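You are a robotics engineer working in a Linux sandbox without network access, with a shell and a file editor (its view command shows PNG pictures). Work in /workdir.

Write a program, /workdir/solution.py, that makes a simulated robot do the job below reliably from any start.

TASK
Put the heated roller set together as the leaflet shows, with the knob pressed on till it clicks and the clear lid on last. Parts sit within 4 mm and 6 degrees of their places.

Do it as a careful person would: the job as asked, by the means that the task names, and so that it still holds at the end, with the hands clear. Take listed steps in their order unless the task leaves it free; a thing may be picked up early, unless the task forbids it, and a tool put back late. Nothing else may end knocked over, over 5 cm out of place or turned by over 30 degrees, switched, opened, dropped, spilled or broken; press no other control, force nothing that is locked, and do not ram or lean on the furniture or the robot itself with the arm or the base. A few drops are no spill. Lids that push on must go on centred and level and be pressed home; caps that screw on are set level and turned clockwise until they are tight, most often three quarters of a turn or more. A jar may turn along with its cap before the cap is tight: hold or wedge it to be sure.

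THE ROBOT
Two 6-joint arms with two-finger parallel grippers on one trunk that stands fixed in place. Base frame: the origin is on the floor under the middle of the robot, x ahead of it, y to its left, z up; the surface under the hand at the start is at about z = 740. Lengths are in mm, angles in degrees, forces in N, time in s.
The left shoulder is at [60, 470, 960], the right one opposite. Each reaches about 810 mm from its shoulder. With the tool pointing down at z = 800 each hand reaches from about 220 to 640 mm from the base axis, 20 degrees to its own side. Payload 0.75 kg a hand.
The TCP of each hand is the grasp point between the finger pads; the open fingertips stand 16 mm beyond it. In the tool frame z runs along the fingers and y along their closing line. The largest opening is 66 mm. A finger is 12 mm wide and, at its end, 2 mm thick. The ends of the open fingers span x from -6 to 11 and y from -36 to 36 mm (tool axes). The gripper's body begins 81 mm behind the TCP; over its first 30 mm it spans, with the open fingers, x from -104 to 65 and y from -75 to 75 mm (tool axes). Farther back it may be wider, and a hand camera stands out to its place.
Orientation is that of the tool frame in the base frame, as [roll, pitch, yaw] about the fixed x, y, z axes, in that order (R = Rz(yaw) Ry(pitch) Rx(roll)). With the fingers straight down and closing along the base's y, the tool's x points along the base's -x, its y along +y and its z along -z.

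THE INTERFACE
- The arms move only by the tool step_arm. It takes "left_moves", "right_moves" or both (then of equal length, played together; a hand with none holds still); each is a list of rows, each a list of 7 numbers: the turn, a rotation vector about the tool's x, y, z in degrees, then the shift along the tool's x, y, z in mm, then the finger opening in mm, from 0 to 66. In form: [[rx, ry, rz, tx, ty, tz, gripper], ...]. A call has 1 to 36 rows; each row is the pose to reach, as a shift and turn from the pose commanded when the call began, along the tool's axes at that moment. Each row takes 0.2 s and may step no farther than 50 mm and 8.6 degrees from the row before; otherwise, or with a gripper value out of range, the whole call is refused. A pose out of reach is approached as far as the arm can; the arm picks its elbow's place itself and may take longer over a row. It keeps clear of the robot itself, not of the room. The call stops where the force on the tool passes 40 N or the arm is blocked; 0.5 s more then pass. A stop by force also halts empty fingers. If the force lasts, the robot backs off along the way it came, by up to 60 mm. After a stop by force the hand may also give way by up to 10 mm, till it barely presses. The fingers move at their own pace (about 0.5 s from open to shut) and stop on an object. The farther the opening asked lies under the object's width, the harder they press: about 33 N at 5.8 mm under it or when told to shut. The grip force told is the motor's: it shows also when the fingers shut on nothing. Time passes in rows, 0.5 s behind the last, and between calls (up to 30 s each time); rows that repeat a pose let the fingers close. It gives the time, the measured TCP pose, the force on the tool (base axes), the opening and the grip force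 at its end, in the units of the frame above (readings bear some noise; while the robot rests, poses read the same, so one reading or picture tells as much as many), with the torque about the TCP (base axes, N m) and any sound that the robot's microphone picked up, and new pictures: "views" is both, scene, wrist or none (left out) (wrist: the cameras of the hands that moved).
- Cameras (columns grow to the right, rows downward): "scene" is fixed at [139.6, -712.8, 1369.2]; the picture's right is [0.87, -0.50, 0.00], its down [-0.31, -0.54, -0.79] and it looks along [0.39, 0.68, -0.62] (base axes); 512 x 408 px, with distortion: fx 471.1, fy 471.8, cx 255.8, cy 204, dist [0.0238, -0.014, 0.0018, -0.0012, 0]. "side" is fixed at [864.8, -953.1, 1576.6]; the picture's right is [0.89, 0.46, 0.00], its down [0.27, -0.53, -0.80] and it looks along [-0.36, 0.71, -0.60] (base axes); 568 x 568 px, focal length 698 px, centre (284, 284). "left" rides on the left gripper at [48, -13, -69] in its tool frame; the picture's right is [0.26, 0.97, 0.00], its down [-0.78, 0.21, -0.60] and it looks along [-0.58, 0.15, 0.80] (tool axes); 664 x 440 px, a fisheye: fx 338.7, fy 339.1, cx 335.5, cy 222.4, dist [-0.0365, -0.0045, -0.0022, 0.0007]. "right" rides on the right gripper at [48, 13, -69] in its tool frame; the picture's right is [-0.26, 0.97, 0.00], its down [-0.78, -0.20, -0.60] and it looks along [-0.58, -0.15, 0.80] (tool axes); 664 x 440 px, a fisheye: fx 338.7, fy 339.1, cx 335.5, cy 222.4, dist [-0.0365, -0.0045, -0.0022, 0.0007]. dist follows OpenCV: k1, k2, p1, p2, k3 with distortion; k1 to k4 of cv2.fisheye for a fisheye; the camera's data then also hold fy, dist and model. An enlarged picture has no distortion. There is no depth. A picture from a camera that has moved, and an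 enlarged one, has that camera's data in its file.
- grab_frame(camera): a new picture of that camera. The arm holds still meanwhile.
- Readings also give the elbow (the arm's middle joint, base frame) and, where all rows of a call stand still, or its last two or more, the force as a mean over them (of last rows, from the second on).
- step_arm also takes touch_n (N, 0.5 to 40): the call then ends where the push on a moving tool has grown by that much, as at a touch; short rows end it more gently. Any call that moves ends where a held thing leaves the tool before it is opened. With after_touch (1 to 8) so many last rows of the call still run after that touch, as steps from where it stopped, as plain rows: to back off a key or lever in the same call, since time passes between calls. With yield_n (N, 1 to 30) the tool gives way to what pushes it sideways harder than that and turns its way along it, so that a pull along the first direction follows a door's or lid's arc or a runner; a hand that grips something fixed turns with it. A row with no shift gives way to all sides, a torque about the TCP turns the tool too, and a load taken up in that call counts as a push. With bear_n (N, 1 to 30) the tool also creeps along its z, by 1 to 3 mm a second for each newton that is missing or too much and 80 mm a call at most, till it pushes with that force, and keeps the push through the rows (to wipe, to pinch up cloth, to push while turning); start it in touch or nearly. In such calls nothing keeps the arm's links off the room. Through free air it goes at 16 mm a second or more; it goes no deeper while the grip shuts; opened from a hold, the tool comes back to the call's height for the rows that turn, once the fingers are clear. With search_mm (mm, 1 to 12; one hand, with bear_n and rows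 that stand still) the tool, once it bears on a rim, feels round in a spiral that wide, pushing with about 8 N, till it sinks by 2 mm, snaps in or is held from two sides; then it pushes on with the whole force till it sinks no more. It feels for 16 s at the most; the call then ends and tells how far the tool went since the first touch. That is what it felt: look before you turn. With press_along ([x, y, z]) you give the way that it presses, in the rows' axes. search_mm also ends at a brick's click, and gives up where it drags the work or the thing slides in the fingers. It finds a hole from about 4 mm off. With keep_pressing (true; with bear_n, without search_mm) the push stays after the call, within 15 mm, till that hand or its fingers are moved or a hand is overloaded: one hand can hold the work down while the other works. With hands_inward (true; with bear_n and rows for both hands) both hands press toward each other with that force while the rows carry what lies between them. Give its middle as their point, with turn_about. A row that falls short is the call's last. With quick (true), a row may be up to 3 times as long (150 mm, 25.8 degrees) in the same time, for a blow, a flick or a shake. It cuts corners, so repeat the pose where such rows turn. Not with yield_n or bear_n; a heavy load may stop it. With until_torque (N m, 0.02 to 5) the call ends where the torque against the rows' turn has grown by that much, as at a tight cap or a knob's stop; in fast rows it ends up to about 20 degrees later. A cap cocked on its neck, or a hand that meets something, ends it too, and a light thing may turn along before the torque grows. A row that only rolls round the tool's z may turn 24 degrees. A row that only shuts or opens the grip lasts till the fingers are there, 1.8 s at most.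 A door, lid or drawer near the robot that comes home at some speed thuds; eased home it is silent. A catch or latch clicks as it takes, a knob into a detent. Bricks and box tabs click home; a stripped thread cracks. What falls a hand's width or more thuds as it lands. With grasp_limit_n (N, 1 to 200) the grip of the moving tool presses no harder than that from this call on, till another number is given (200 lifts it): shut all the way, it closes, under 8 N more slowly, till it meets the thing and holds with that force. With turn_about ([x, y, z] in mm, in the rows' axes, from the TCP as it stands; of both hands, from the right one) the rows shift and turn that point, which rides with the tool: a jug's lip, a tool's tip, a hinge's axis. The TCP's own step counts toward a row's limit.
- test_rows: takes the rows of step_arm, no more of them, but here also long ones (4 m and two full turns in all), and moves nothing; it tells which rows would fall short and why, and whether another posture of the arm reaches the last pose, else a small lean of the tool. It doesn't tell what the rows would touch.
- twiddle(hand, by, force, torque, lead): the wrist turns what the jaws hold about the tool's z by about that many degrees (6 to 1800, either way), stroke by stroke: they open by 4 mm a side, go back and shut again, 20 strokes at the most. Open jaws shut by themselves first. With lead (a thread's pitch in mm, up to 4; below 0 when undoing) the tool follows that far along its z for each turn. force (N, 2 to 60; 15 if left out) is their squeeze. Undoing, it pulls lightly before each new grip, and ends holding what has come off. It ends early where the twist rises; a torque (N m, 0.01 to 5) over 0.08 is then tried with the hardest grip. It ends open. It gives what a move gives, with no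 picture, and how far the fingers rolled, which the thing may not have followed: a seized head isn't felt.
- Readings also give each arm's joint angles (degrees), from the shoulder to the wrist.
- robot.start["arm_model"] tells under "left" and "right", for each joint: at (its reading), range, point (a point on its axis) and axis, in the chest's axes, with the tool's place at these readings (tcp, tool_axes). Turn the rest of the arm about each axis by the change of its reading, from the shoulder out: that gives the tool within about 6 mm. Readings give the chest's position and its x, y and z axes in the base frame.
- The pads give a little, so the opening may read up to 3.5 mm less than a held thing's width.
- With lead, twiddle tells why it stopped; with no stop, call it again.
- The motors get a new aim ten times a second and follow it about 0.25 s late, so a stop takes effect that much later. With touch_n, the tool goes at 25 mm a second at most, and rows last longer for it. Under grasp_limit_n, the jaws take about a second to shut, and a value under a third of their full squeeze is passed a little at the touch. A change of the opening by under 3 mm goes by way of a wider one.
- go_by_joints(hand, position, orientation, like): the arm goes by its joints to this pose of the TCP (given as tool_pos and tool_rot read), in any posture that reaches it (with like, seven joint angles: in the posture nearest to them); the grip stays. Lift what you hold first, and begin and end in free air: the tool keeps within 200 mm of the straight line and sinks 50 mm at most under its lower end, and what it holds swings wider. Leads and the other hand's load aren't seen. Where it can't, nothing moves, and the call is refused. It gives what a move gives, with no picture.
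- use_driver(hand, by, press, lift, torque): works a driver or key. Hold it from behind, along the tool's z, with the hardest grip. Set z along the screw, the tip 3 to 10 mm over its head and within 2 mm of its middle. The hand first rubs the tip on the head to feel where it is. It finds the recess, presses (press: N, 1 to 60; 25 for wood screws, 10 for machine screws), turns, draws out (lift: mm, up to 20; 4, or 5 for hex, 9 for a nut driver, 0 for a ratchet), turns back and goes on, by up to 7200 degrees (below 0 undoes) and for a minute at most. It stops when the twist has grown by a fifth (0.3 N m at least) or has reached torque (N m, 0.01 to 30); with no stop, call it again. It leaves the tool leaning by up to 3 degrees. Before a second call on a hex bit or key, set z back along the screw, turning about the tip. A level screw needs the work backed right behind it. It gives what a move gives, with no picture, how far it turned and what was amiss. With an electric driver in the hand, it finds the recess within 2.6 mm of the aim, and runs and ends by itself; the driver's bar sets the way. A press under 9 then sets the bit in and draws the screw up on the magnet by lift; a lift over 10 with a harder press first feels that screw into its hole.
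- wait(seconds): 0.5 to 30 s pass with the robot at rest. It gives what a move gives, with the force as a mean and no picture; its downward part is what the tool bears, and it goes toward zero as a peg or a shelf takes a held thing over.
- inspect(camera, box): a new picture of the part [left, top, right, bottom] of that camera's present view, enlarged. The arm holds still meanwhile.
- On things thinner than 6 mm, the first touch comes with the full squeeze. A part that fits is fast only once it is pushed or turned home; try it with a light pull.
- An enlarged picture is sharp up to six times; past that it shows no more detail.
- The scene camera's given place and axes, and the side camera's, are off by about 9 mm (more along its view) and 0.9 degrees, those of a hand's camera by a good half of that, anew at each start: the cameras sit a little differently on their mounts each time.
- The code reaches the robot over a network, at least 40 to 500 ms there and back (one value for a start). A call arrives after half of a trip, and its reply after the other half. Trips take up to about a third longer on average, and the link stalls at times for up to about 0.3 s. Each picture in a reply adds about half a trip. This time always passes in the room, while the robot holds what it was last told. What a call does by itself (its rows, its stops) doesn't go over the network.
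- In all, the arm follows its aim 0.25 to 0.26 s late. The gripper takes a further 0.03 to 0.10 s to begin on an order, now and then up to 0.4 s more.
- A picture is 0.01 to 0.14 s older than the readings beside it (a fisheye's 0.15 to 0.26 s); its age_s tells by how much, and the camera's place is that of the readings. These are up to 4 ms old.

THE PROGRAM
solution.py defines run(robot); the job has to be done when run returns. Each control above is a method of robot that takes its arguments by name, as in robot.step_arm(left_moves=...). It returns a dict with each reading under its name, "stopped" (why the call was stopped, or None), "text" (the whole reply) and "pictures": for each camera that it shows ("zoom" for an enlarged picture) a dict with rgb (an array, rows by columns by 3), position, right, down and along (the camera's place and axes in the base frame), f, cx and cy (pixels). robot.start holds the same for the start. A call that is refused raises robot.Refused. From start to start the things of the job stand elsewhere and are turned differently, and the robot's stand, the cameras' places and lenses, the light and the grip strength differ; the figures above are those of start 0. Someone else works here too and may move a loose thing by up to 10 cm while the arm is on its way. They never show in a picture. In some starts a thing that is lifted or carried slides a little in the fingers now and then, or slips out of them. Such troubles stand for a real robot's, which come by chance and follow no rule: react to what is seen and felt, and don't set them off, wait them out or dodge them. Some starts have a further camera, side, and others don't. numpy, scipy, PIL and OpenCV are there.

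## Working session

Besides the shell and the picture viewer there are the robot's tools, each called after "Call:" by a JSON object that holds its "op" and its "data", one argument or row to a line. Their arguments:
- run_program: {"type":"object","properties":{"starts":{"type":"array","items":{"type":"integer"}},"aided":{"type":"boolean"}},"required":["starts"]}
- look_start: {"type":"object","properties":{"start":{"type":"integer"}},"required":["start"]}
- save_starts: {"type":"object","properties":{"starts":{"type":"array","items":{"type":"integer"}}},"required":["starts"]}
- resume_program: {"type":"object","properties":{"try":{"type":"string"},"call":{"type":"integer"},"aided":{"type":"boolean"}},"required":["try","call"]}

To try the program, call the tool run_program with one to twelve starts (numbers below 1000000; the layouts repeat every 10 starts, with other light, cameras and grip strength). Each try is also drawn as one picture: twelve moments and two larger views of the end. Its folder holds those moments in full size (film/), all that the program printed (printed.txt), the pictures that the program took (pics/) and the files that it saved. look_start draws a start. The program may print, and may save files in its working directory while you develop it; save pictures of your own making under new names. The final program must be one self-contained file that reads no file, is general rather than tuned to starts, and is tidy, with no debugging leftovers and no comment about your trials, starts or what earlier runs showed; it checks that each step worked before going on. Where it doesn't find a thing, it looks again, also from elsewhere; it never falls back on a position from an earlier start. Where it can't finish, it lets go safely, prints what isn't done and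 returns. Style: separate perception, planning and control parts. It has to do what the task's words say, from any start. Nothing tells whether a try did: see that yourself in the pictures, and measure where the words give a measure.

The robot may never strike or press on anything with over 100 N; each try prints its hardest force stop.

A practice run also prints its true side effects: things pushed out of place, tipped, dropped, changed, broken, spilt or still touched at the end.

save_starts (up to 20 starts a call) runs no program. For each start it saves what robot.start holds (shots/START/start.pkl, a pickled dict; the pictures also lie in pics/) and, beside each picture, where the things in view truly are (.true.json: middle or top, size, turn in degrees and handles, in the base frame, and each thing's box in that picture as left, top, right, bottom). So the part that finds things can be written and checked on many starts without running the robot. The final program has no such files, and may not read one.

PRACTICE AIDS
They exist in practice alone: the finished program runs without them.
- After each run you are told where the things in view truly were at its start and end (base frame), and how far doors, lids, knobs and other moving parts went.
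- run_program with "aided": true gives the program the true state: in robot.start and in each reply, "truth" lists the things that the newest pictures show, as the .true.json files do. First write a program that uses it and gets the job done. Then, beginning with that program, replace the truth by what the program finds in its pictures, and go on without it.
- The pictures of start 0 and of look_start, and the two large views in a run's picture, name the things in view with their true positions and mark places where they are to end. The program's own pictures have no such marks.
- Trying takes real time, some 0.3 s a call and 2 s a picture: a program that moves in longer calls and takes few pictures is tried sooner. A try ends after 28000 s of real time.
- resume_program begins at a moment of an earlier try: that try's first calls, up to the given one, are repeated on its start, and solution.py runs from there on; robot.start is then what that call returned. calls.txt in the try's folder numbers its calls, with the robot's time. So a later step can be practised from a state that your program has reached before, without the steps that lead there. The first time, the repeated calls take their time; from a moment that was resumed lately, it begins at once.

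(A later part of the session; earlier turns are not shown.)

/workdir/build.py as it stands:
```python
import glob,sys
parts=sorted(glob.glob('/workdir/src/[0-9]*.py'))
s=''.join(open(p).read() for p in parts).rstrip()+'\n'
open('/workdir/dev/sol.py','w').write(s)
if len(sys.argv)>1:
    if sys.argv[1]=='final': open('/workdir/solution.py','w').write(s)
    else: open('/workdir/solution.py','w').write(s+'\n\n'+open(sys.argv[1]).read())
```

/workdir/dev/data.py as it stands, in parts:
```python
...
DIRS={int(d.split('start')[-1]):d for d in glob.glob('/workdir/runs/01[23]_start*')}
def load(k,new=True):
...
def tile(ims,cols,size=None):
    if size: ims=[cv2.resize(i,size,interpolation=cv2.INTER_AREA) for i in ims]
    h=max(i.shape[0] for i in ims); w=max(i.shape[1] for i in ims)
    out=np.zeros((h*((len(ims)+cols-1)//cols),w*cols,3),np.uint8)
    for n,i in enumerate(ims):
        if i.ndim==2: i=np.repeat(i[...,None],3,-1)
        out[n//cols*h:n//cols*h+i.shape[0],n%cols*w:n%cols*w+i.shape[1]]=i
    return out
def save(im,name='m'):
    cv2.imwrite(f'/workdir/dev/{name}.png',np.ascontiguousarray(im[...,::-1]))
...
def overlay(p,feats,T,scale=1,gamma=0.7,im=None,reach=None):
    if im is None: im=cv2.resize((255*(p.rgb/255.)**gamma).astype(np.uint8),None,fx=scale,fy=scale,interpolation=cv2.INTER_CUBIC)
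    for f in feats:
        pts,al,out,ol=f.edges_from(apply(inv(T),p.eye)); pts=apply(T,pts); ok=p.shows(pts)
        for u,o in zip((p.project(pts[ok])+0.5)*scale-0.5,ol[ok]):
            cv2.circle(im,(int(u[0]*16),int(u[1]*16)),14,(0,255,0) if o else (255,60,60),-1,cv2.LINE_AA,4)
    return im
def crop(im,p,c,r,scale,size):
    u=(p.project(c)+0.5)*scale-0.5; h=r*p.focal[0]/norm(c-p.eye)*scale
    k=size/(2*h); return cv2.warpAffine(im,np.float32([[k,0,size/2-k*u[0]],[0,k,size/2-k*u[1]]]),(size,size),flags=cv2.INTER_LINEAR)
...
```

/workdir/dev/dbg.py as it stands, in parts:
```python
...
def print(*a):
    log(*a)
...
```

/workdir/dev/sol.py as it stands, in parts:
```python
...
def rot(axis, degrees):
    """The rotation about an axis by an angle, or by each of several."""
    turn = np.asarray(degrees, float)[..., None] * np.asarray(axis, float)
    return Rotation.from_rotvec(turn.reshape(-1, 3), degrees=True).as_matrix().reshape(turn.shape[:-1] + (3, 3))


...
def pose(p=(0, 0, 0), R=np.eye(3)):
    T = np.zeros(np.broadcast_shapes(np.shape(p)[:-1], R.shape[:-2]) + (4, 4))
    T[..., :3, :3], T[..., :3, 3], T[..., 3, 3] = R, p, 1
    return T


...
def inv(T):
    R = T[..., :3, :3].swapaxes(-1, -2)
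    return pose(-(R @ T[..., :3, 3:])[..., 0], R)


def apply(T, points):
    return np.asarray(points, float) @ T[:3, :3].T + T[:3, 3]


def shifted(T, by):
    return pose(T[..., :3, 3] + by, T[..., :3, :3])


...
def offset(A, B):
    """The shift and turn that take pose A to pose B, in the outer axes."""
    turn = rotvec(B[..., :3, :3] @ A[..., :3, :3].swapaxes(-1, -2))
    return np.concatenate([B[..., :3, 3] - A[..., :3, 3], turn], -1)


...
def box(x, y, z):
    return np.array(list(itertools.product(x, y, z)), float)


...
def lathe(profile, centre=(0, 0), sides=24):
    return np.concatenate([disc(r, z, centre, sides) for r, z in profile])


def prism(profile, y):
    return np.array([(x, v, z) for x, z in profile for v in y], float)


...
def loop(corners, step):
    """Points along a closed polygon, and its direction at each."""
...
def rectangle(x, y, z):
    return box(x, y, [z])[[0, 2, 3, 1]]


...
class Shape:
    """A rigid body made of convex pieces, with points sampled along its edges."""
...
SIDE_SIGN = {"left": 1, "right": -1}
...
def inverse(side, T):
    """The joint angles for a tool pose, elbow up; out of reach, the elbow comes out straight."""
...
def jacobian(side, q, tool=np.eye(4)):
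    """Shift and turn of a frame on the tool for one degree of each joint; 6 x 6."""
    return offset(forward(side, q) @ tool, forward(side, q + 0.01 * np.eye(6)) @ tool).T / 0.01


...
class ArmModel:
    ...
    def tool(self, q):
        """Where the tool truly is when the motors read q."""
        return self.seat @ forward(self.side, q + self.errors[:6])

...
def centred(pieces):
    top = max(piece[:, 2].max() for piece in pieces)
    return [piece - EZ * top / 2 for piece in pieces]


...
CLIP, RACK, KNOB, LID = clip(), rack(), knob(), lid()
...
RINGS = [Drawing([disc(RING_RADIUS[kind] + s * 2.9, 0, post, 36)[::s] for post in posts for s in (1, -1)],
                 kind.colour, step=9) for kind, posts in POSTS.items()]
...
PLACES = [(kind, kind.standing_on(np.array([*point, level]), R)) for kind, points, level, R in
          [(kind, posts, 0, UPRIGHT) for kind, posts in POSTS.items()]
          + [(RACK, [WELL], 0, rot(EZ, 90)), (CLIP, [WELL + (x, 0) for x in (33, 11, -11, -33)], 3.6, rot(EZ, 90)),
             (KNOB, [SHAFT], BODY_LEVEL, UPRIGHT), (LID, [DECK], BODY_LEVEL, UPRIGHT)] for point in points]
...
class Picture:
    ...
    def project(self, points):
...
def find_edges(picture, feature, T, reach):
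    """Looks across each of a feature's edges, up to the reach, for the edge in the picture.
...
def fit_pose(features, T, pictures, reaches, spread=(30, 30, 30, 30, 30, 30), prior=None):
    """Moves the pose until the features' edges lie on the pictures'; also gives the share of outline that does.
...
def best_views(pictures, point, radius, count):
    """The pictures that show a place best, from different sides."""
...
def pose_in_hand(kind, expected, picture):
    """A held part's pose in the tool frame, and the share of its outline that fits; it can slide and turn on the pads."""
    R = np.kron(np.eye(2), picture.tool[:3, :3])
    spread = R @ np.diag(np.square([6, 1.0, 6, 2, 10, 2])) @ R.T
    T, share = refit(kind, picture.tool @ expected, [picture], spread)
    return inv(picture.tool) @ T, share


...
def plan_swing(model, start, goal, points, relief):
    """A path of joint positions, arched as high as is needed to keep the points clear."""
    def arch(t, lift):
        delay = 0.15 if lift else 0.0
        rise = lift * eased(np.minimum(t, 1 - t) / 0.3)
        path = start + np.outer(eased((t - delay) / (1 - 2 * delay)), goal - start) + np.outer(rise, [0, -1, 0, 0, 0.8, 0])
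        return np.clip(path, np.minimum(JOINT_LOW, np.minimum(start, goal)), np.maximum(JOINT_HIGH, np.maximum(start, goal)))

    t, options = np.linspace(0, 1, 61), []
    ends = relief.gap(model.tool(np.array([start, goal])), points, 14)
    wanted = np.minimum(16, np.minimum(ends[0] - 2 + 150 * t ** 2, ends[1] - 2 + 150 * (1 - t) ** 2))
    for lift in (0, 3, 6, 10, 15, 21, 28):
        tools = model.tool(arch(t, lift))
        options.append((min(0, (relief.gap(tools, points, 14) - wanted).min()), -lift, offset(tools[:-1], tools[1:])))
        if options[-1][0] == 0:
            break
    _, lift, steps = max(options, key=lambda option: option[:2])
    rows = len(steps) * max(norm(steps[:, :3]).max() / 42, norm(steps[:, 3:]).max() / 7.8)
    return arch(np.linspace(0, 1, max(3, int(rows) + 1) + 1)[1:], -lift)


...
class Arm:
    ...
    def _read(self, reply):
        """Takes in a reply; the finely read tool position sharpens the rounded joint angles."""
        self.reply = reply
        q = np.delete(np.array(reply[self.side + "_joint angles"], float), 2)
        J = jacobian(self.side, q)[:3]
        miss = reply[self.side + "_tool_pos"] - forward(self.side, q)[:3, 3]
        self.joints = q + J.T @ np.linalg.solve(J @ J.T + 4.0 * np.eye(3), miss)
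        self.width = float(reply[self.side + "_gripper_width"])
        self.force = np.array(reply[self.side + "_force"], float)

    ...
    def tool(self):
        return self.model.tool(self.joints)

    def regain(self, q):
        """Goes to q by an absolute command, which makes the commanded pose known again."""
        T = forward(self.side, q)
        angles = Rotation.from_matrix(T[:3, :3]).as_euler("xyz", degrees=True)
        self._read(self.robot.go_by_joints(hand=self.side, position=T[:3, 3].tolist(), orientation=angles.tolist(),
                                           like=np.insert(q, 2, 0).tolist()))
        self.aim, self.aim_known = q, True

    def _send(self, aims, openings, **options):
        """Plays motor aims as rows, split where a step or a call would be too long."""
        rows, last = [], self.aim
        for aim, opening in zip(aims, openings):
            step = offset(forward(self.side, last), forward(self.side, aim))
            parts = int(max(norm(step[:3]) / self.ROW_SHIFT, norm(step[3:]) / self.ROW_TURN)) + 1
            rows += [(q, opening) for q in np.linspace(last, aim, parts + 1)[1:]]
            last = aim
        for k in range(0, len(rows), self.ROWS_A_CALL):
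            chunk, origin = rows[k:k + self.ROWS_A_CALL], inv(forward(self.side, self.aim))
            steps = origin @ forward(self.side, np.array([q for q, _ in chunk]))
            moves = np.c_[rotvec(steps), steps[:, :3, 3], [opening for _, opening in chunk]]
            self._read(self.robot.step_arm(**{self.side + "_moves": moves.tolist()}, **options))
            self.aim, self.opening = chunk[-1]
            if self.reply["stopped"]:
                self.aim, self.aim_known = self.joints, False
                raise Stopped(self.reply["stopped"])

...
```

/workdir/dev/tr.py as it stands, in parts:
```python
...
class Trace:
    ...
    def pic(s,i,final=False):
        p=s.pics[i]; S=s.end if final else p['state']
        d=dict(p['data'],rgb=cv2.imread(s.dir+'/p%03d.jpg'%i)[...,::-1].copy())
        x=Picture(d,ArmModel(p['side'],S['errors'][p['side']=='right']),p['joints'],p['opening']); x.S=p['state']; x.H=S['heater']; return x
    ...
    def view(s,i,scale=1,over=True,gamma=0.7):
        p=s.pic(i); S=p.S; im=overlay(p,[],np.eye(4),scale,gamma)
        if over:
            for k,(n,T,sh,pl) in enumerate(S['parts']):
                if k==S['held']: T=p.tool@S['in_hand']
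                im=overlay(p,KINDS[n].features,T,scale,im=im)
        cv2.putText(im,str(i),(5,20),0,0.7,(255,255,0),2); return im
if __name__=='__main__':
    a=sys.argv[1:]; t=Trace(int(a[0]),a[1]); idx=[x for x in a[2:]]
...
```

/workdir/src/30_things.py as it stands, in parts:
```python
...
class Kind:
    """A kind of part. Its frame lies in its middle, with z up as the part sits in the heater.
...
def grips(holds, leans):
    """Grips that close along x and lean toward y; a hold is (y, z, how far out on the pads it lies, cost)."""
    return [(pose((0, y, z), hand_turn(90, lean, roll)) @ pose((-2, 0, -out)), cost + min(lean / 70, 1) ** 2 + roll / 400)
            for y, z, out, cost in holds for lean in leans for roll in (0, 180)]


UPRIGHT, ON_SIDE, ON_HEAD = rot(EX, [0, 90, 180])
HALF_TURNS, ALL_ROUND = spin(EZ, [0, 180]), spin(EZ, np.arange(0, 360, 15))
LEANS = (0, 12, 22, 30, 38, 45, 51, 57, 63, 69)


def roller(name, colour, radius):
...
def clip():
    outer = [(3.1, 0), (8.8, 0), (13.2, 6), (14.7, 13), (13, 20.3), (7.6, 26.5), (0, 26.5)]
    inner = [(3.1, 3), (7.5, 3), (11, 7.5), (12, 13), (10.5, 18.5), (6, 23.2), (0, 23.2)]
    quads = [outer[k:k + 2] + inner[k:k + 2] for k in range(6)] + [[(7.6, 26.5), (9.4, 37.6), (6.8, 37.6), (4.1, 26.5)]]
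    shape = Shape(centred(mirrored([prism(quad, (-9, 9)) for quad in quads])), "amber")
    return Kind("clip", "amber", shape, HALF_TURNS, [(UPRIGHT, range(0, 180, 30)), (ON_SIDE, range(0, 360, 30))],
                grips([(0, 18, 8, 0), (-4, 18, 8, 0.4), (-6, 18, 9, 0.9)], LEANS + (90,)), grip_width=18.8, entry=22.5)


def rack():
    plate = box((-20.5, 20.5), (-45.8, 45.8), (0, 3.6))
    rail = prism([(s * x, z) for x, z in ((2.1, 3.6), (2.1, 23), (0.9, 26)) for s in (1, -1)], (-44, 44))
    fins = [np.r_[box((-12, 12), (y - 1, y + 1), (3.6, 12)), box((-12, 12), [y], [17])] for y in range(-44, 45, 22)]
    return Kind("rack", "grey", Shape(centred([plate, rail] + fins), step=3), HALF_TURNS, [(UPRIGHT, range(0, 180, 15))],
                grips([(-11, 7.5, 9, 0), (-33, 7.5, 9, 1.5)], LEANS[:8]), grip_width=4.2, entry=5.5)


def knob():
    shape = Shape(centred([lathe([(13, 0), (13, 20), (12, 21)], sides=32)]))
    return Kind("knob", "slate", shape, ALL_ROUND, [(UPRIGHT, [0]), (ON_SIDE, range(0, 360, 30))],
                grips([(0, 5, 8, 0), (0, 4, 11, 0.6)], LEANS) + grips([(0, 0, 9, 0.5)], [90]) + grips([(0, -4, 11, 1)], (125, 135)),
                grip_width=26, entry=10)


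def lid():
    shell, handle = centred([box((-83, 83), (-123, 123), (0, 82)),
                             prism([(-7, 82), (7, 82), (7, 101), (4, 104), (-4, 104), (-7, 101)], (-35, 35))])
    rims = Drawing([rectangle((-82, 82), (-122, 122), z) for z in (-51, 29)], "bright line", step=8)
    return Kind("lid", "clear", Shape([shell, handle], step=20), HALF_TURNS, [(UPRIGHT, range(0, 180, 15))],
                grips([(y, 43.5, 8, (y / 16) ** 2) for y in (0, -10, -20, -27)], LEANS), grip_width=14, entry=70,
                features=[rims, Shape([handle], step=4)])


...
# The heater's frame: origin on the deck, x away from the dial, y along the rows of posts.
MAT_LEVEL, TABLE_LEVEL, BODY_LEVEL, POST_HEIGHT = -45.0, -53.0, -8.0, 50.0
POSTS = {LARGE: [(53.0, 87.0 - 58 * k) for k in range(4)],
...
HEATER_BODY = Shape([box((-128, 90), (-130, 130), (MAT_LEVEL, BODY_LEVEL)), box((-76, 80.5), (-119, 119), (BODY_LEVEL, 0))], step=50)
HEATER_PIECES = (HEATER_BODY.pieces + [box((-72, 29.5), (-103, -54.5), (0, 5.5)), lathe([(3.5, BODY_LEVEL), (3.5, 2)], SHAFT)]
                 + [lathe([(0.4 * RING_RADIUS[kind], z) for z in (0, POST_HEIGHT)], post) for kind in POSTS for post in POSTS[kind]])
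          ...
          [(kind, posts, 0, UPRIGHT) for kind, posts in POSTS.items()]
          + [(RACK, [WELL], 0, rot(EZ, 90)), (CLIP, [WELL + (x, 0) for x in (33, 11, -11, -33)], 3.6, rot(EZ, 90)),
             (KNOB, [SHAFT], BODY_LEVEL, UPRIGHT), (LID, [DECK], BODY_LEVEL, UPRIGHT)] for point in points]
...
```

View /workdir/dev/m.png

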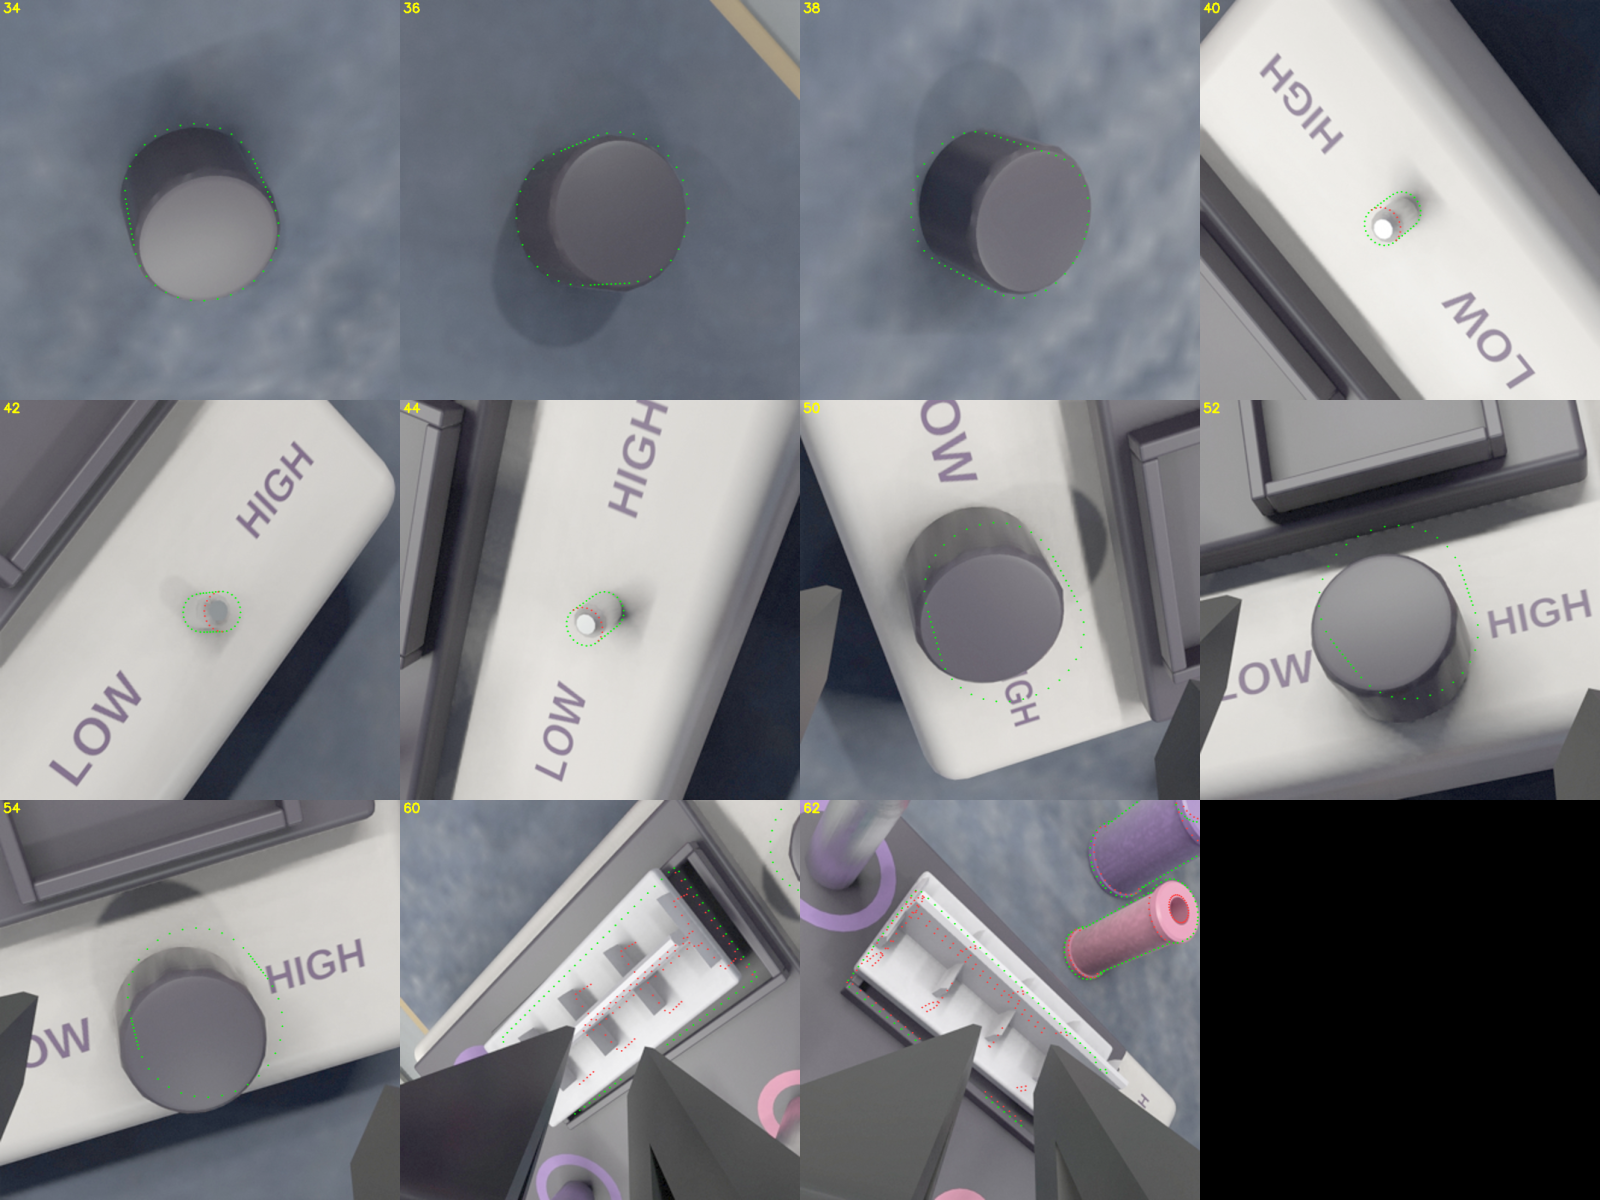

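```bash
cd /workdir/dev && python3 - <<'E'
from tr import *
t=Trace(17)
for i in (39,41,43,49,51,53,58,59,61):
    p=t.pic(i); T,s=fit_pose(RINGS,p.H,[p],(6,5,4,3,2,1.5,1.5),spread=(30,30,.5,.2,.2,10)); print(i,offset(p.H,T),round(s,2))
H=p.H
P=[t.pic(i) for i in (50,52,54)]
for R,h in ((13,21),(13,18),(13,19),(13,20),(13,22)):
    sh=Shape(centred([lathe([(R,0),(R,h-0.8),(R-0.8,h)],sides=32)]))
    T,s=fit_pose([sh],H@PLACES[-2][1],P,(8,6,4,3,2,1.5,1),spread=(9,9,9,1,1,1)); print(R,h,(inv(H)@T)[:3,3],s,end=' | ')
    Q=[t.pic(i) for i in (34,36,38)]; T0=[x for x in Q[0].S['parts'] if x[0]=='knob'][0][1]
    T,s=fit_pose([sh],pose(T0[:3,3]),Q,(6,4,3,2,1.5,1),spread=(9,9,9,1,1,1)); print((inv(H)@T)[:3,3],s)
E
```

```text
39 [-0.01 -0.34  0.22  0.06  0.07  0.04] 0.79
41 [-0.54 -0.31  0.05 -0.03 -0.   -0.02] 0.84
43 [-0.11 -0.18 -0.05  0.01  0.06 -0.02] 0.85
49 [-2.03  1.28  0.09 -0.01 -0.06 -1.12] 0.77
51 [-2.1   1.02 -0.38 -0.03  0.11 -1.13] 0.81
53 [-2.4   1.42 -0.28  0.02  0.05 -1.12] 0.82
58 [-2.57  1.41  0.75  0.02  0.11 -1.06] 0.7
59 [-1.92  1.37 -0.04  0.04  0.03 -1.2 ] 0.89
61 [-2.07  1.49  0.13 -0.04 -0.04 -1.21] 0.8
13 21 [-106.54  -74.13   -0.63] 0.7149030727696456 | [-170.83  205.17  -35.84] 0.7593100121138742
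13 18 [-106.28  -73.92    0.88] 0.6655913554794082 | [-170.74  205.08  -34.91] 0.8159887188319864
13 19 [-106.44  -73.91    0.33] 0.7601802503168321 | [-170.75  204.99  -34.97] 0.7631745706835426
13 20 [-106.51  -74.02   -0.13] 0.7262538446579606 | [-170.87  205.11  -35.52] 0.7963701639242461
13 22 [-106.41  -74.28   -1.41] 0.7545682197562202 | [-170.77  205.18  -36.27] 0.7107533727924485
```

```bash
cd /workdir/dev && python3 - <<'E'
from tr import *
t=Trace(17)
p=t.pic(49); H=p.H
def resid(sh,T,P):
    r=[];w=[]
    for p in P:
        pts,out,miss,st,bl,ol=find_edges(p,sh,T,1.5); r+=list(miss[st>.5])
    r=np.array(r); return np.median(r).round(2),np.mean(np.abs(r)).round(2)
Q=[t.pic(i) for i in (34,36,38,50,52,54)]; T0=[x for x in Q[0].S['parts'] if x[0]=='knob'][0][1]
for R in (12.5,12.75,13):
  for h in (17,18,19,20):
    sh=Shape(centred([lathe([(R,0),(R,h)],sides=32)])); o=[]
    for k,p in enumerate(Q):
        Tk=pose(T0[:3,3]+[0,0,-1]) if k<3 else H@pose((-106.4,-74,0.3))
        T,s=fit_pose([sh],Tk,[p],(3,2,1.5,1,1),spread=(9,9,.7,.5,.5,1)); o.append(resid(sh,T,[p])[1])
    T,s=fit_pose([sh],pose(T0[:3,3]),Q[:3],(4,3,2,1.5,1),spread=(9,9,9,1,1,1))
    T2,s2=fit_pose([sh],H@pose((-106.4,-74,0.3)),Q[3:],(4,3,2,1.5,1),spread=(9,9,9,1,1,1))
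    KNOB.features=[sh]; p=t.pic(46); e=inv(p.tool)@T; e=t.pics[46]['state']['in_hand']; X,s3=pose_in_hand(KNOB,e@pose((0,0,-1.5)),p)
    print(R,h,np.array(o),np.mean(o).round(3),'bottom %.1f %.1f'%((inv(H)@T)[2,3]-h/2,(inv(H)@T2)[2,3]-h/2),offset(e,X),round(s3,2))
E
```

```text
12.5 17 [0.31 0.44 0.46 0.5  0.37 0.54] 0.437 bottom -44.7 -7.0 [ 0.71 -0.1  -2.16  0.06  4.41  0.03] 1.0
12.5 18 [0.42 0.45 0.48 0.47 0.42 0.62] 0.477 bottom -45.1 -8.0 [-0.27  0.07 -0.34 -0.1   5.1   0.1 ] 1.0
12.5 19 [0.31 0.45 0.36 0.36 0.38 0.59] 0.408 bottom -45.4 -9.8 [-1.51  0.31  2.05 -0.01  4.02  0.02] 0.89
12.5 20 [0.25 0.38 0.24 0.28 0.35 0.49] 0.332 bottom -46.1 -10.6 [-2.58  0.48  4.21 -0.04  3.05  0.02] 0.86
12.75 17 [0.55 0.45 0.43 0.39 0.39 0.47] 0.447 bottom -44.6 -7.8 [ 0.13  0.   -1.17  0.15  3.99 -0.04] 1.0
12.75 18 [0.3  0.36 0.29 0.32 0.34 0.47] 0.347 bottom -44.6 -8.5 [-0.72  0.16  0.34 -0.17  5.39  0.14] 1.0
12.75 19 [0.28 0.27 0.21 0.22 0.31 0.41] 0.283 bottom -45.0 -9.5 [-1.94  0.4   2.72 -0.08  4.5   0.07] 0.93
12.75 20 [0.25 0.24 0.22 0.21 0.29 0.33] 0.257 bottom -45.8 -10.6 [-3.03  0.59  4.89 -0.04  3.53  0.03] 0.86
13 17 [0.43 0.31 0.35 0.37 0.37 0.32] 0.358 bottom -43.8 -8.0 [-0.45  0.11 -0.2   0.1   3.68 -0.02] 1.0
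13 18 [0.38 0.25 0.25 0.28 0.35 0.31] 0.303 bottom -44.3 -9.0 [-1.2   0.25  1.07 -0.12  5.61  0.11] 1.0
13 19 [0.34 0.2  0.21 0.25 0.33 0.28] 0.268 bottom -45.3 -9.9 [-2.36  0.5   3.34 -0.08  4.98  0.08] 0.96
13 20 [0.35 0.21 0.24 0.26 0.34 0.27] 0.278 bottom -46.2 -10.9 [-3.46  0.69  5.57 -0.07  3.98  0.05] 0.89
```

```bash
cd /workdir/dev && python3 - <<'E'
from tr import *
t=Trace(17); ims=[]
def lines(im,p,T,polys,col,sc):
    for c in polys:
        u=(p.project(apply(T,loop(c,2)[0]))+.5)*sc-.5
        for v in u: cv2.circle(im,(int(v[0]*16),int(v[1]*16)),12,col,-1,cv2.LINE_AA,4)
for i,j in ((44,43),(50,49),(52,51),(54,53),(60,59),(62,61)):
    p=t.pic(i); q=t.pic(j); H,s=fit_pose(RINGS,p.H,[q],(6,5,4,3,2,1.5,1.5),spread=(30,30,.5,.2,.2,10))
    im=t.view(i,2,over=False,gamma=0.5)
    for z,col in ((0,(255,0,0)),(8,(0,255,0))):
        lines(im,p,H,[rectangle((-71.5,28.3),(-103.4,-54.8),z)],col,2)
    lines(im,p,H,[rectangle((-69,25.7),(-100.8,-57.4),8)],(0,255,255),2)
    lines(im,p,H,[rectangle((-76,80.5),(-119,119),z) for z in (0,-9)],(255,255,0),2)
    ims.append(cv2.resize(im,(520,520),interpolation=cv2.INTER_AREA))
save(tile(ims,3))
E
```

```text
(no output)
```

View /workdir/dev/m.png

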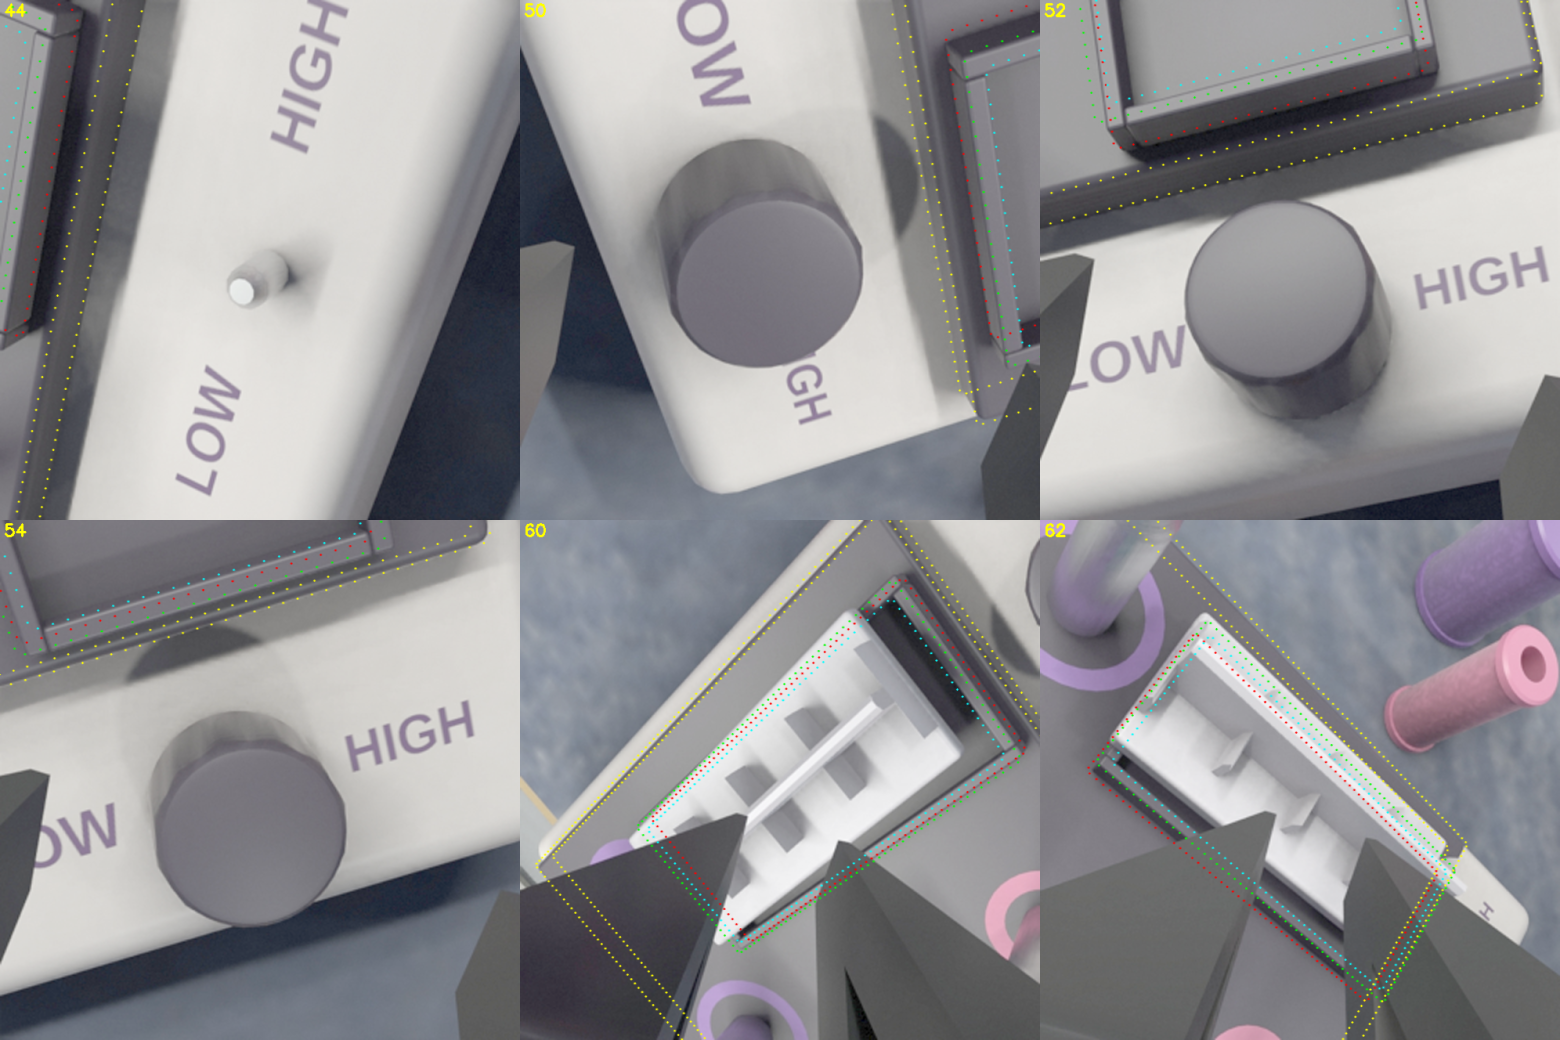

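```bash
cd /workdir/dev && python3 - <<'E'
from tr import *
t=Trace(17); ims=[]
P=[t.pic(i) for i in (60,62)]; H=P[0].H
T,s=fit_pose(RACK.features,shifted(H@PLACES[10][1],[-2,-2.4,9]),P,(4,3,2,1.5,1,1)); print((inv(H)@T)[:3,3],s)
for p in P: ims.append(cv2.resize(overlay(p,RACK.features,T,3,0.9),(760,760),interpolation=cv2.INTER_AREA))
for i in (56,57):
    p=t.pic(i); X=p.tool@t.pics[i+1]['state']['in_hand']; ims.append(crop(overlay(p,RACK.features,X,4,0.9),p,X[:3,3],55,4,760))
save(tile(ims,2))
E
python3 - <<'E'
import json,glob
for f in sorted(glob.glob('/workdir/shots/2/pics/000_side.true.json')):
    for t in json.load(open(f))['things']:
        if 'rack' in t['name'] or 'lid' in t['name'] or 'claw' in t['name']: print(t)
E
```

```text
[-19.79 -80.7   21.54] 0.9770973304362381
{'name': 'clip rack', 'centre': [344.0, 157.0, 761.0], 'size': [41.0, 92.0, 26.0], 'yaw': -102.0, 'tilt': 0, 'foot_top_z': [748.0, 774.0], 'box': [141, 248, 195, 283]}
{'name': 'claw clip', 'centre': [303.0, 377.0, 759.0], 'size': [30.0, 18.0, 38.0], 'yaw': 80.0, 'tilt': 0, 'foot_top_z': [740.0, 778.0], 'box': [74, 200, 91, 222]}
{'name': 'claw clip', 'centre': [353.0, 14.0, 767.0], 'size': [30.0, 18.0, 38.0], 'yaw': 134.0, 'tilt': 0, 'foot_top_z': [748.0, 786.0], 'box': [212, 292, 229, 313]}
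{'name': 'claw clip', 'centre': [311.0, -64.0, 759.0], 'size': [30.0, 18.0, 38.0], 'yaw': 60.0, 'tilt': 0, 'foot_top_z': [740.0, 778.0], 'box': [225, 334, 238, 357]}
{'name': 'claw clip', 'centre': [321.0, 67.0, 759.0], 'size': [30.0, 18.0, 38.0], 'yaw': 3.0, 'tilt': 0, 'foot_top_z': [740.0, 778.0], 'box': [179, 286, 198, 310]}
{'name': 'clear heater lid', 'centre': [567.0, 429.0, 800.0], 'size': [246.0, 166.0, 104.0], 'yaw': -105.0, 'tilt': 0, 'foot_top_z': [748.0, 852.0], 'box': [111, 67, 230, 188]}
```

View /workdir/dev/m.png

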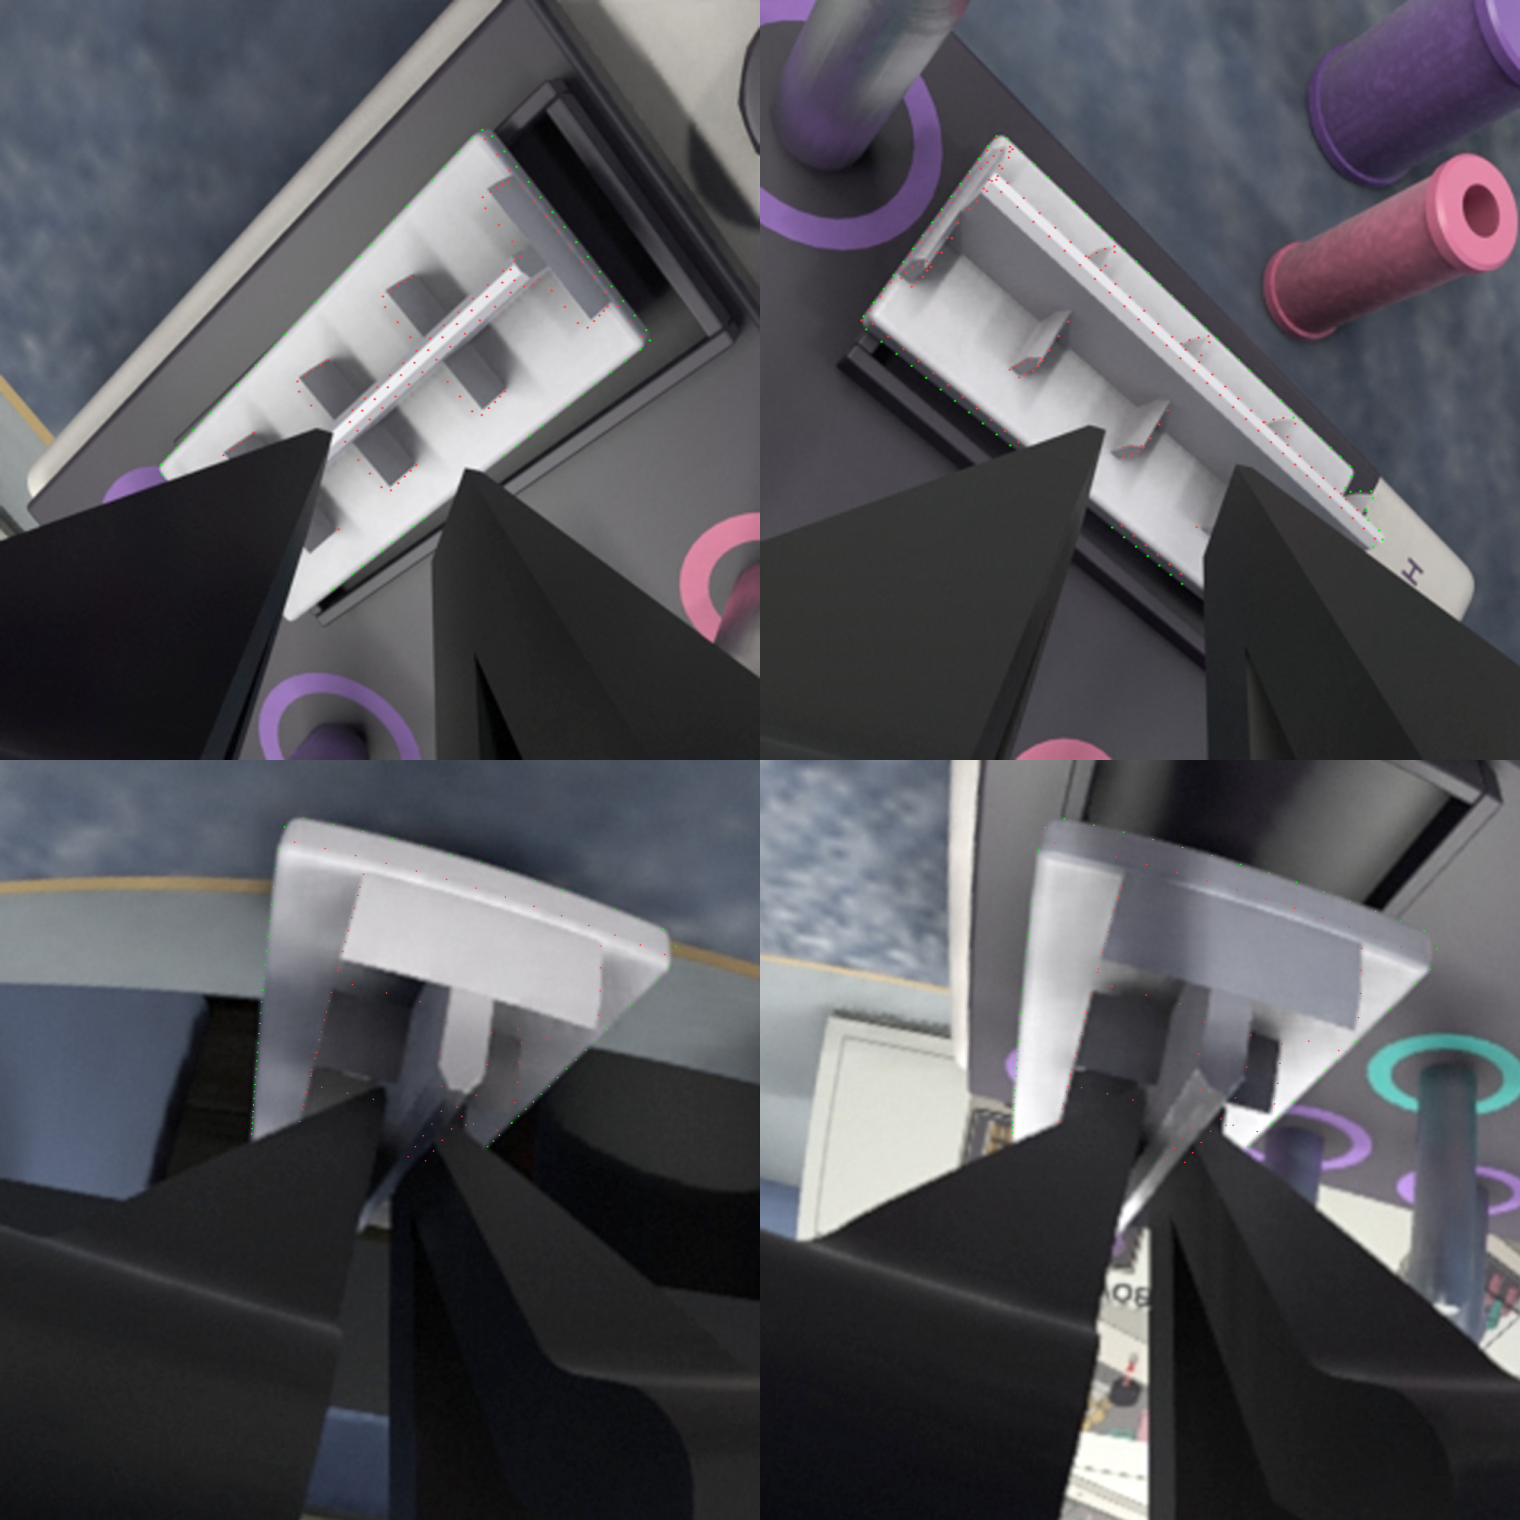

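```bash
cd /workdir/dev && cat > f5.py <<'E'
from tr import *
def make(p):
    tp,fs,ft,fw,rt,rs,fy=p
    plate=np.r_[box((-20.5,20.5),(-46,46),(0.6,tp-0.6)),box((-19.9,19.9),(-45.4,45.4),(0,tp))]
    plate=box((-20.3,20.3),(-45.8,45.8),(0,tp))
    rail=prism([(s*x,z) for x,z in ((2.1,tp),(2.1,rs),(rt,26)) for s in (1,-1)],(-44,44))
    fins=[np.r_[box((-fw,fw),(y-fy,y+fy),(tp,fs)),box((-fw,fw),[y],[ft])] for y in range(-44,45,22)]
    return Shape(centred([plate,rail]+fins),step=2)
t=Trace(17); sets=[]
P=[t.pic(i) for i in (60,62)]; sets.append((P,shifted(P[0].H@PLACES[10][1],[-2,-2.4,8]),None))
for i in (56,57): p=t.pic(i); sets.append(([p],p.tool@t.pics[i+1]['state']['in_hand'],None))
for k in (2,14,13,5):
    D=load(k); P=[p for p in D['P'] if p.tag=='close' and 'rack' in p.extra['name']]
    X=pickle.load(open(DIRS[k]+'/parts.pkl','rb')); T=[T for n,T in X['parts'] if n=='rack'][0]
    if P: sets.append((P,T,D['H']))
def score(p,show=False):
    sh=make(p); tot=[]
    for n,(P,T,H) in enumerate(sets):
        T,s=fit_pose([sh],T,P,(3,2,1.5,1)); r=[]
        for q in P:
            pts,out,miss,st,bl,ol=find_edges(q,sh,T,1.5); r+=list(st*np.exp(-miss**2/2/0.4**2))
        tot.append(np.mean(r))
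        if show: print(n,round(tot[-1],2),round(s,2),(inv(H if H is not None else P[0].H)@T)[2,3].round(1)-13)
    return np.mean(tot)
p=np.array([5.5,12,17,12,0.9,23,1.0]); best=score(p); print(best,score([3.6,12,17,12,0.9,23,1.0]))
for st in (1,0.5):
    for i,d in enumerate([1,1.5,1.5,0.6,0.4,1,0.3]):
        for sg in (1,-1):
            while True:
                q=p.copy(); q[i]+=sg*d*st; s=score(q)
                if s>best: best,p=s,q
                else: break
    print(p,best)
score(p,True)
E
OMP_NUM_THREADS=1 python3 f5.py
```

```text
0.6918795427053828 0.6320018364146373
[ 5.5 10.5 18.5 12.   0.9 22.   0.7] 0.7027444136070208
[ 5.5   9.75 18.5  12.    0.9  22.    0.55] 0.703152821355899
0 0.7 0.82 7.5
1 0.79 0.95 -14.2
2 0.78 0.94 25.4
3 0.65 0.96 -45.4
4 0.62 0.75 -43.2
5 0.68 0.93 -44.6
6 0.7 0.89 -44.4
```

```bash
cd /workdir/dev && cat > st.py <<'E'
from tr import *
def replay(t,side):
    aim=None; out=[]
    for n,(name,k,r) in enumerate(t.calls):
        if name=='go_by_joints' and k['hand']==side: aim=pose(k['position'],Rotation.from_euler('xyz',k['orientation'],degrees=True).as_matrix())
        elif name=='step_arm' and side+'_moves' in k and aim is not None:
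            m=np.array(k[side+'_moves'][-1]); aim=aim@pose(m[3:6],rot(m[:3],1.0))
            if 'bear_n' in k or r['stopped']: aim=None
        else: continue
        if aim is None: continue
        q=np.delete(np.array(r[side+'_joint angles']),2); J=jacobian(side,q); J=np.r_[J[:3]/1000*180/np.pi,J[3:]]
        out.append((n,inverse(side,aim)-q,J.T@np.r_[r[side+'_force'],r[side+'_moment']],q))
    return out
if __name__=='__main__':
  t=Trace(17)
  for side in SIDE_SIGN:
    o=replay(t,side); d=np.array([x[1] for x in o]); tau=np.array([x[2] for x in o]); Q=np.array([x[3] for x in o])
    load=np.array([jacobian(side,q)[2] for q in Q])
    for j in range(6):
        A=np.c_[d[:,j],np.ones(len(d)),load[:,j]]; c=np.linalg.lstsq(A,tau[:,j],rcond=None)[0]; print(side,j,c.round(3),(tau[:,j]-A@c).std().round(3),tau[:,j].std().round(3),np.abs(d[:,j]).max().round(1))
    if side=='left':
        for x in o:
            if 119<=x[0]<=131: print(x[0],x[1],x[2])
E
python3 st.py
```

```text
left 0 [-2.82e-01 -4.00e-02 -9.85e+09] 0.413 0.425 0.5
left 1 [-1.42 -1.25  0.06] 1.701 2.094 2.6
left 2 [-1.65 -0.62  0.07] 0.714 1.044 1.7
left 3 [-0.26  0.01  0.06] 0.124 0.139 0.7
left 4 [-0.4   0.04 -0.17] 0.745 0.787 1.4
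left 5 [-8.1e-02  1.3e-02 -8.3e+08] 0.033 0.046 1.0
119 [ 0.07 -0.58 -0.86  0.16 -0.16  0.08] [ 0.09  0.31  0.98 -0.04  0.54  0.02]
120 [ 0.07 -0.46 -0.39  0.6   0.07 -0.16] [-0.05 -1.18 -0.76  0.01 -0.17 -0.06]
121 [ 0.06 -0.46 -0.73  0.67 -0.36 -0.44] [ 0.03 -1.16  0.49  0.01  0.61  0.03]
122 [-0.04 -0.35 -0.16  0.24  0.42 -0.38] [ 0.31 -1.4  -1.53  0.25 -0.6   0.03]
123 [-0.28 -0.23 -0.42  0.32  0.48 -0.52] [ 0.26 -1.57 -1.2   0.19 -0.37  0.03]
124 [-0.29 -0.11  0.02  0.29  0.23 -0.67] [ 0.03 -3.41 -2.28  0.22 -0.62 -0.02]
125 [-0.19  0.42 -0.05 -0.15 -0.1  -0.4 ] [ 0.71 -5.43 -2.21  0.43  0.07  0.07]
126 [ 0.14  0.66  0.06 -0.63 -0.5   0.16] [-0.26 -8.35 -2.93  0.47  0.33  0.08]
127 [ 0.26  1.22  0.15 -0.22 -0.87 -0.22] [ -0.77 -10.48  -2.2    0.39   1.2    0.13]
128 [ 0.46  1.9   0.12 -0.32 -1.44 -0.31] [ -0.71 -11.75  -1.73   0.36   1.87   0.13]
129 [ 0.46  1.8   0.12 -0.42 -1.44 -0.31] [ -0.83 -12.03  -2.56   0.38   1.44   0.09]
130 [ 0.09 -2.65 -0.09  0.14  0.4   0.28] [-0.47  1.28 -0.93  0.   -1.06 -0.05]
131 [ 0.09 -2.25 -0.19  0.44  0.3   0.18] [-1.02  0.84 -0.58 -0.14 -0.71 -0.02]
right 0 [8.00e-03 7.20e-02 2.14e+10] 0.502 0.518 0.4
right 1 [ 0.01 -0.01 -0.01] 0.391 0.392 2.3
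right 2 [-1.28 -0.03  0.14] 0.52 0.883 1.6
right 3 [ 0.01 -0.03 -0.01] 0.116 0.117 0.9
right 4 [ 1.36 -0.24 -0.1 ] 0.686 0.772 0.6
right 5 [-7.80e-02  5.00e-03 -5.64e+08] 0.031 0.041 0.7
```

```bash
cd /workdir && python3 - <<'E'
s=open('src/30_things.py').read()
a=s.index('def rack():'); b=s.index('def lid():')
s=s[:a]+'''def rack():
    plate = box((-20.3, 20.3), (-45.8, 45.8), (0, RACK_PLATE))
    rail = prism([(s * x, z) for x, z in ((2.1, RACK_PLATE), (2.1, 22), (0.9, 26)) for s in (1, -1)], (-44, 44))
    fins = [np.r_[box((-12, 12), (y - 0.8, y + 0.8), (RACK_PLATE, 11)), box((-12, 12), [y], [18])] for y in range(-44, 45, 22)]
    return Kind("rack", "grey", Shape(centred([plate, rail] + fins), step=3), HALF_TURNS, [(UPRIGHT, range(0, 180, 15))],
                grips([(-11, 7.5, 9, 0), (-33, 7.5, 9, 1.5)], LEANS[:8]), grip_width=4.2, entry=7.5)


def knob():
    shape = Shape(centred([lathe([(12.85, 0), (12.85, 17.8), (12.2, 18.8)], sides=32)]))
    return Kind("knob", "slate", shape, ALL_ROUND, [(UPRIGHT, [0]), (ON_SIDE, range(0, 360, 30))],
                grips([(0, 3, 9, 0), (0, 4, 12, 0.6)], LEANS) + grips([(0, 0, 9, 0.5)], [90]) + grips([(0, -4, 11, 1)], (125, 135)),
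                grip_width=25.7, entry=11)


'''+s[b:]
s=s.replace("LEANS = (0, 12, 22, 30, 38, 45, 51, 57, 63, 69)\n","LEANS = (0, 12, 22, 30, 38, 45, 51, 57, 63, 69)\nRACK_PLATE = 5.6\n")
s=s.replace("grip_width=18.8, entry=22.5","grip_width=18.8, entry=20.5").replace("-45.0, -53.0, -8.0, 50.0","-45.0, -53.0, -9.0, 50.0")
s=s.replace("(-103, -54.5), (0, 5.5))","(-103.5, -54.5), (0, 7))").replace("(33, 11, -11, -33)], 3.6,","(33, 11, -11, -33)], RACK_PLATE,")
open('src/30_things.py','w').write(s)
E
python3 build.py; cd dev; cat > w2.py <<'E'
from tr import *
deck=Shape([box((-76,80.5),(-119,119),(-9,0))],step=4); body=Shape([box((-128,90),(-130,130),(-45,-9))],step=4)
R={}
for k in (2,14,13,5,0):
    D=load(k)
    for p in D['P']:
        if p.tag!='cal': continue
        H,s=fit_pose(RINGS,D['H'],[p],(3,2,1.5,1.5))
        for nm,sh in (('deck',deck),):
            pts,out,miss,st,bl,ol=find_edges(p,sh,H,3); L=apply(inv(H),pts); o=out@H[:3,:3]
            for l,oo,m,s_,o_ in zip(L,o,miss,st,ol):
                if s_<0.9 or not o_: continue
                ax=0 if (abs(l[0]+76)<.01 or abs(l[0]-80.5)<.01) else 1
                if abs(l[1-ax])>65+45*(ax==0): continue
                R.setdefault((nm,ax,int(np.sign(l[ax])),round(l[2])),[]).append((m,oo[ax],oo[2]))
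for k in sorted(R):
    a=np.array(R[k]); A=a[:,1:]; w=np.ones(len(a))
    for _ in range(10):
        x=np.linalg.solve((A.T*w)@A+np.diag([.01,5]),(A.T*w)@a[:,0]); r=a[:,0]-A@x; w=1/(1+(r/.4)**2)
    print(k,len(a),x,np.median(np.abs(r)).round(2),np.median(a[:,0]).round(2))
D=load(6); ims=[]
X=pickle.load(open(DIRS[6]+'/parts.pkl','rb')); T=[T for n,T in X['parts'] if n=='knob'][0]
for p in best_views(D['P'],T[:3,3],15,6): ims.append(crop(overlay(p,[],T,2,0.5),p,T[:3,3],30,2,250))
save(tile(ims,6))
E
python3 w2.py
```

```text
('deck', 0, -1, -9) 2446 [ 0.76 -0.73] 0.17 -0.41
('deck', 0, -1, 0) 1090 [ 0.59 -0.93] 0.21 -0.85
('deck', 0, 1, 0) 2688 [ 0.86 -1.03] 0.24 0.09
('deck', 1, -1, -9) 365 [0.32 0.21] 0.12 -0.37
('deck', 1, -1, 0) 1384 [ 0.14 -1.51] 0.18 -0.79
('deck', 1, 1, -9) 260 [-0.24  0.45] 0.1 -0.32
('deck', 1, 1, 0) 1425 [-0.39 -1.  ] 0.2 -0.81
```

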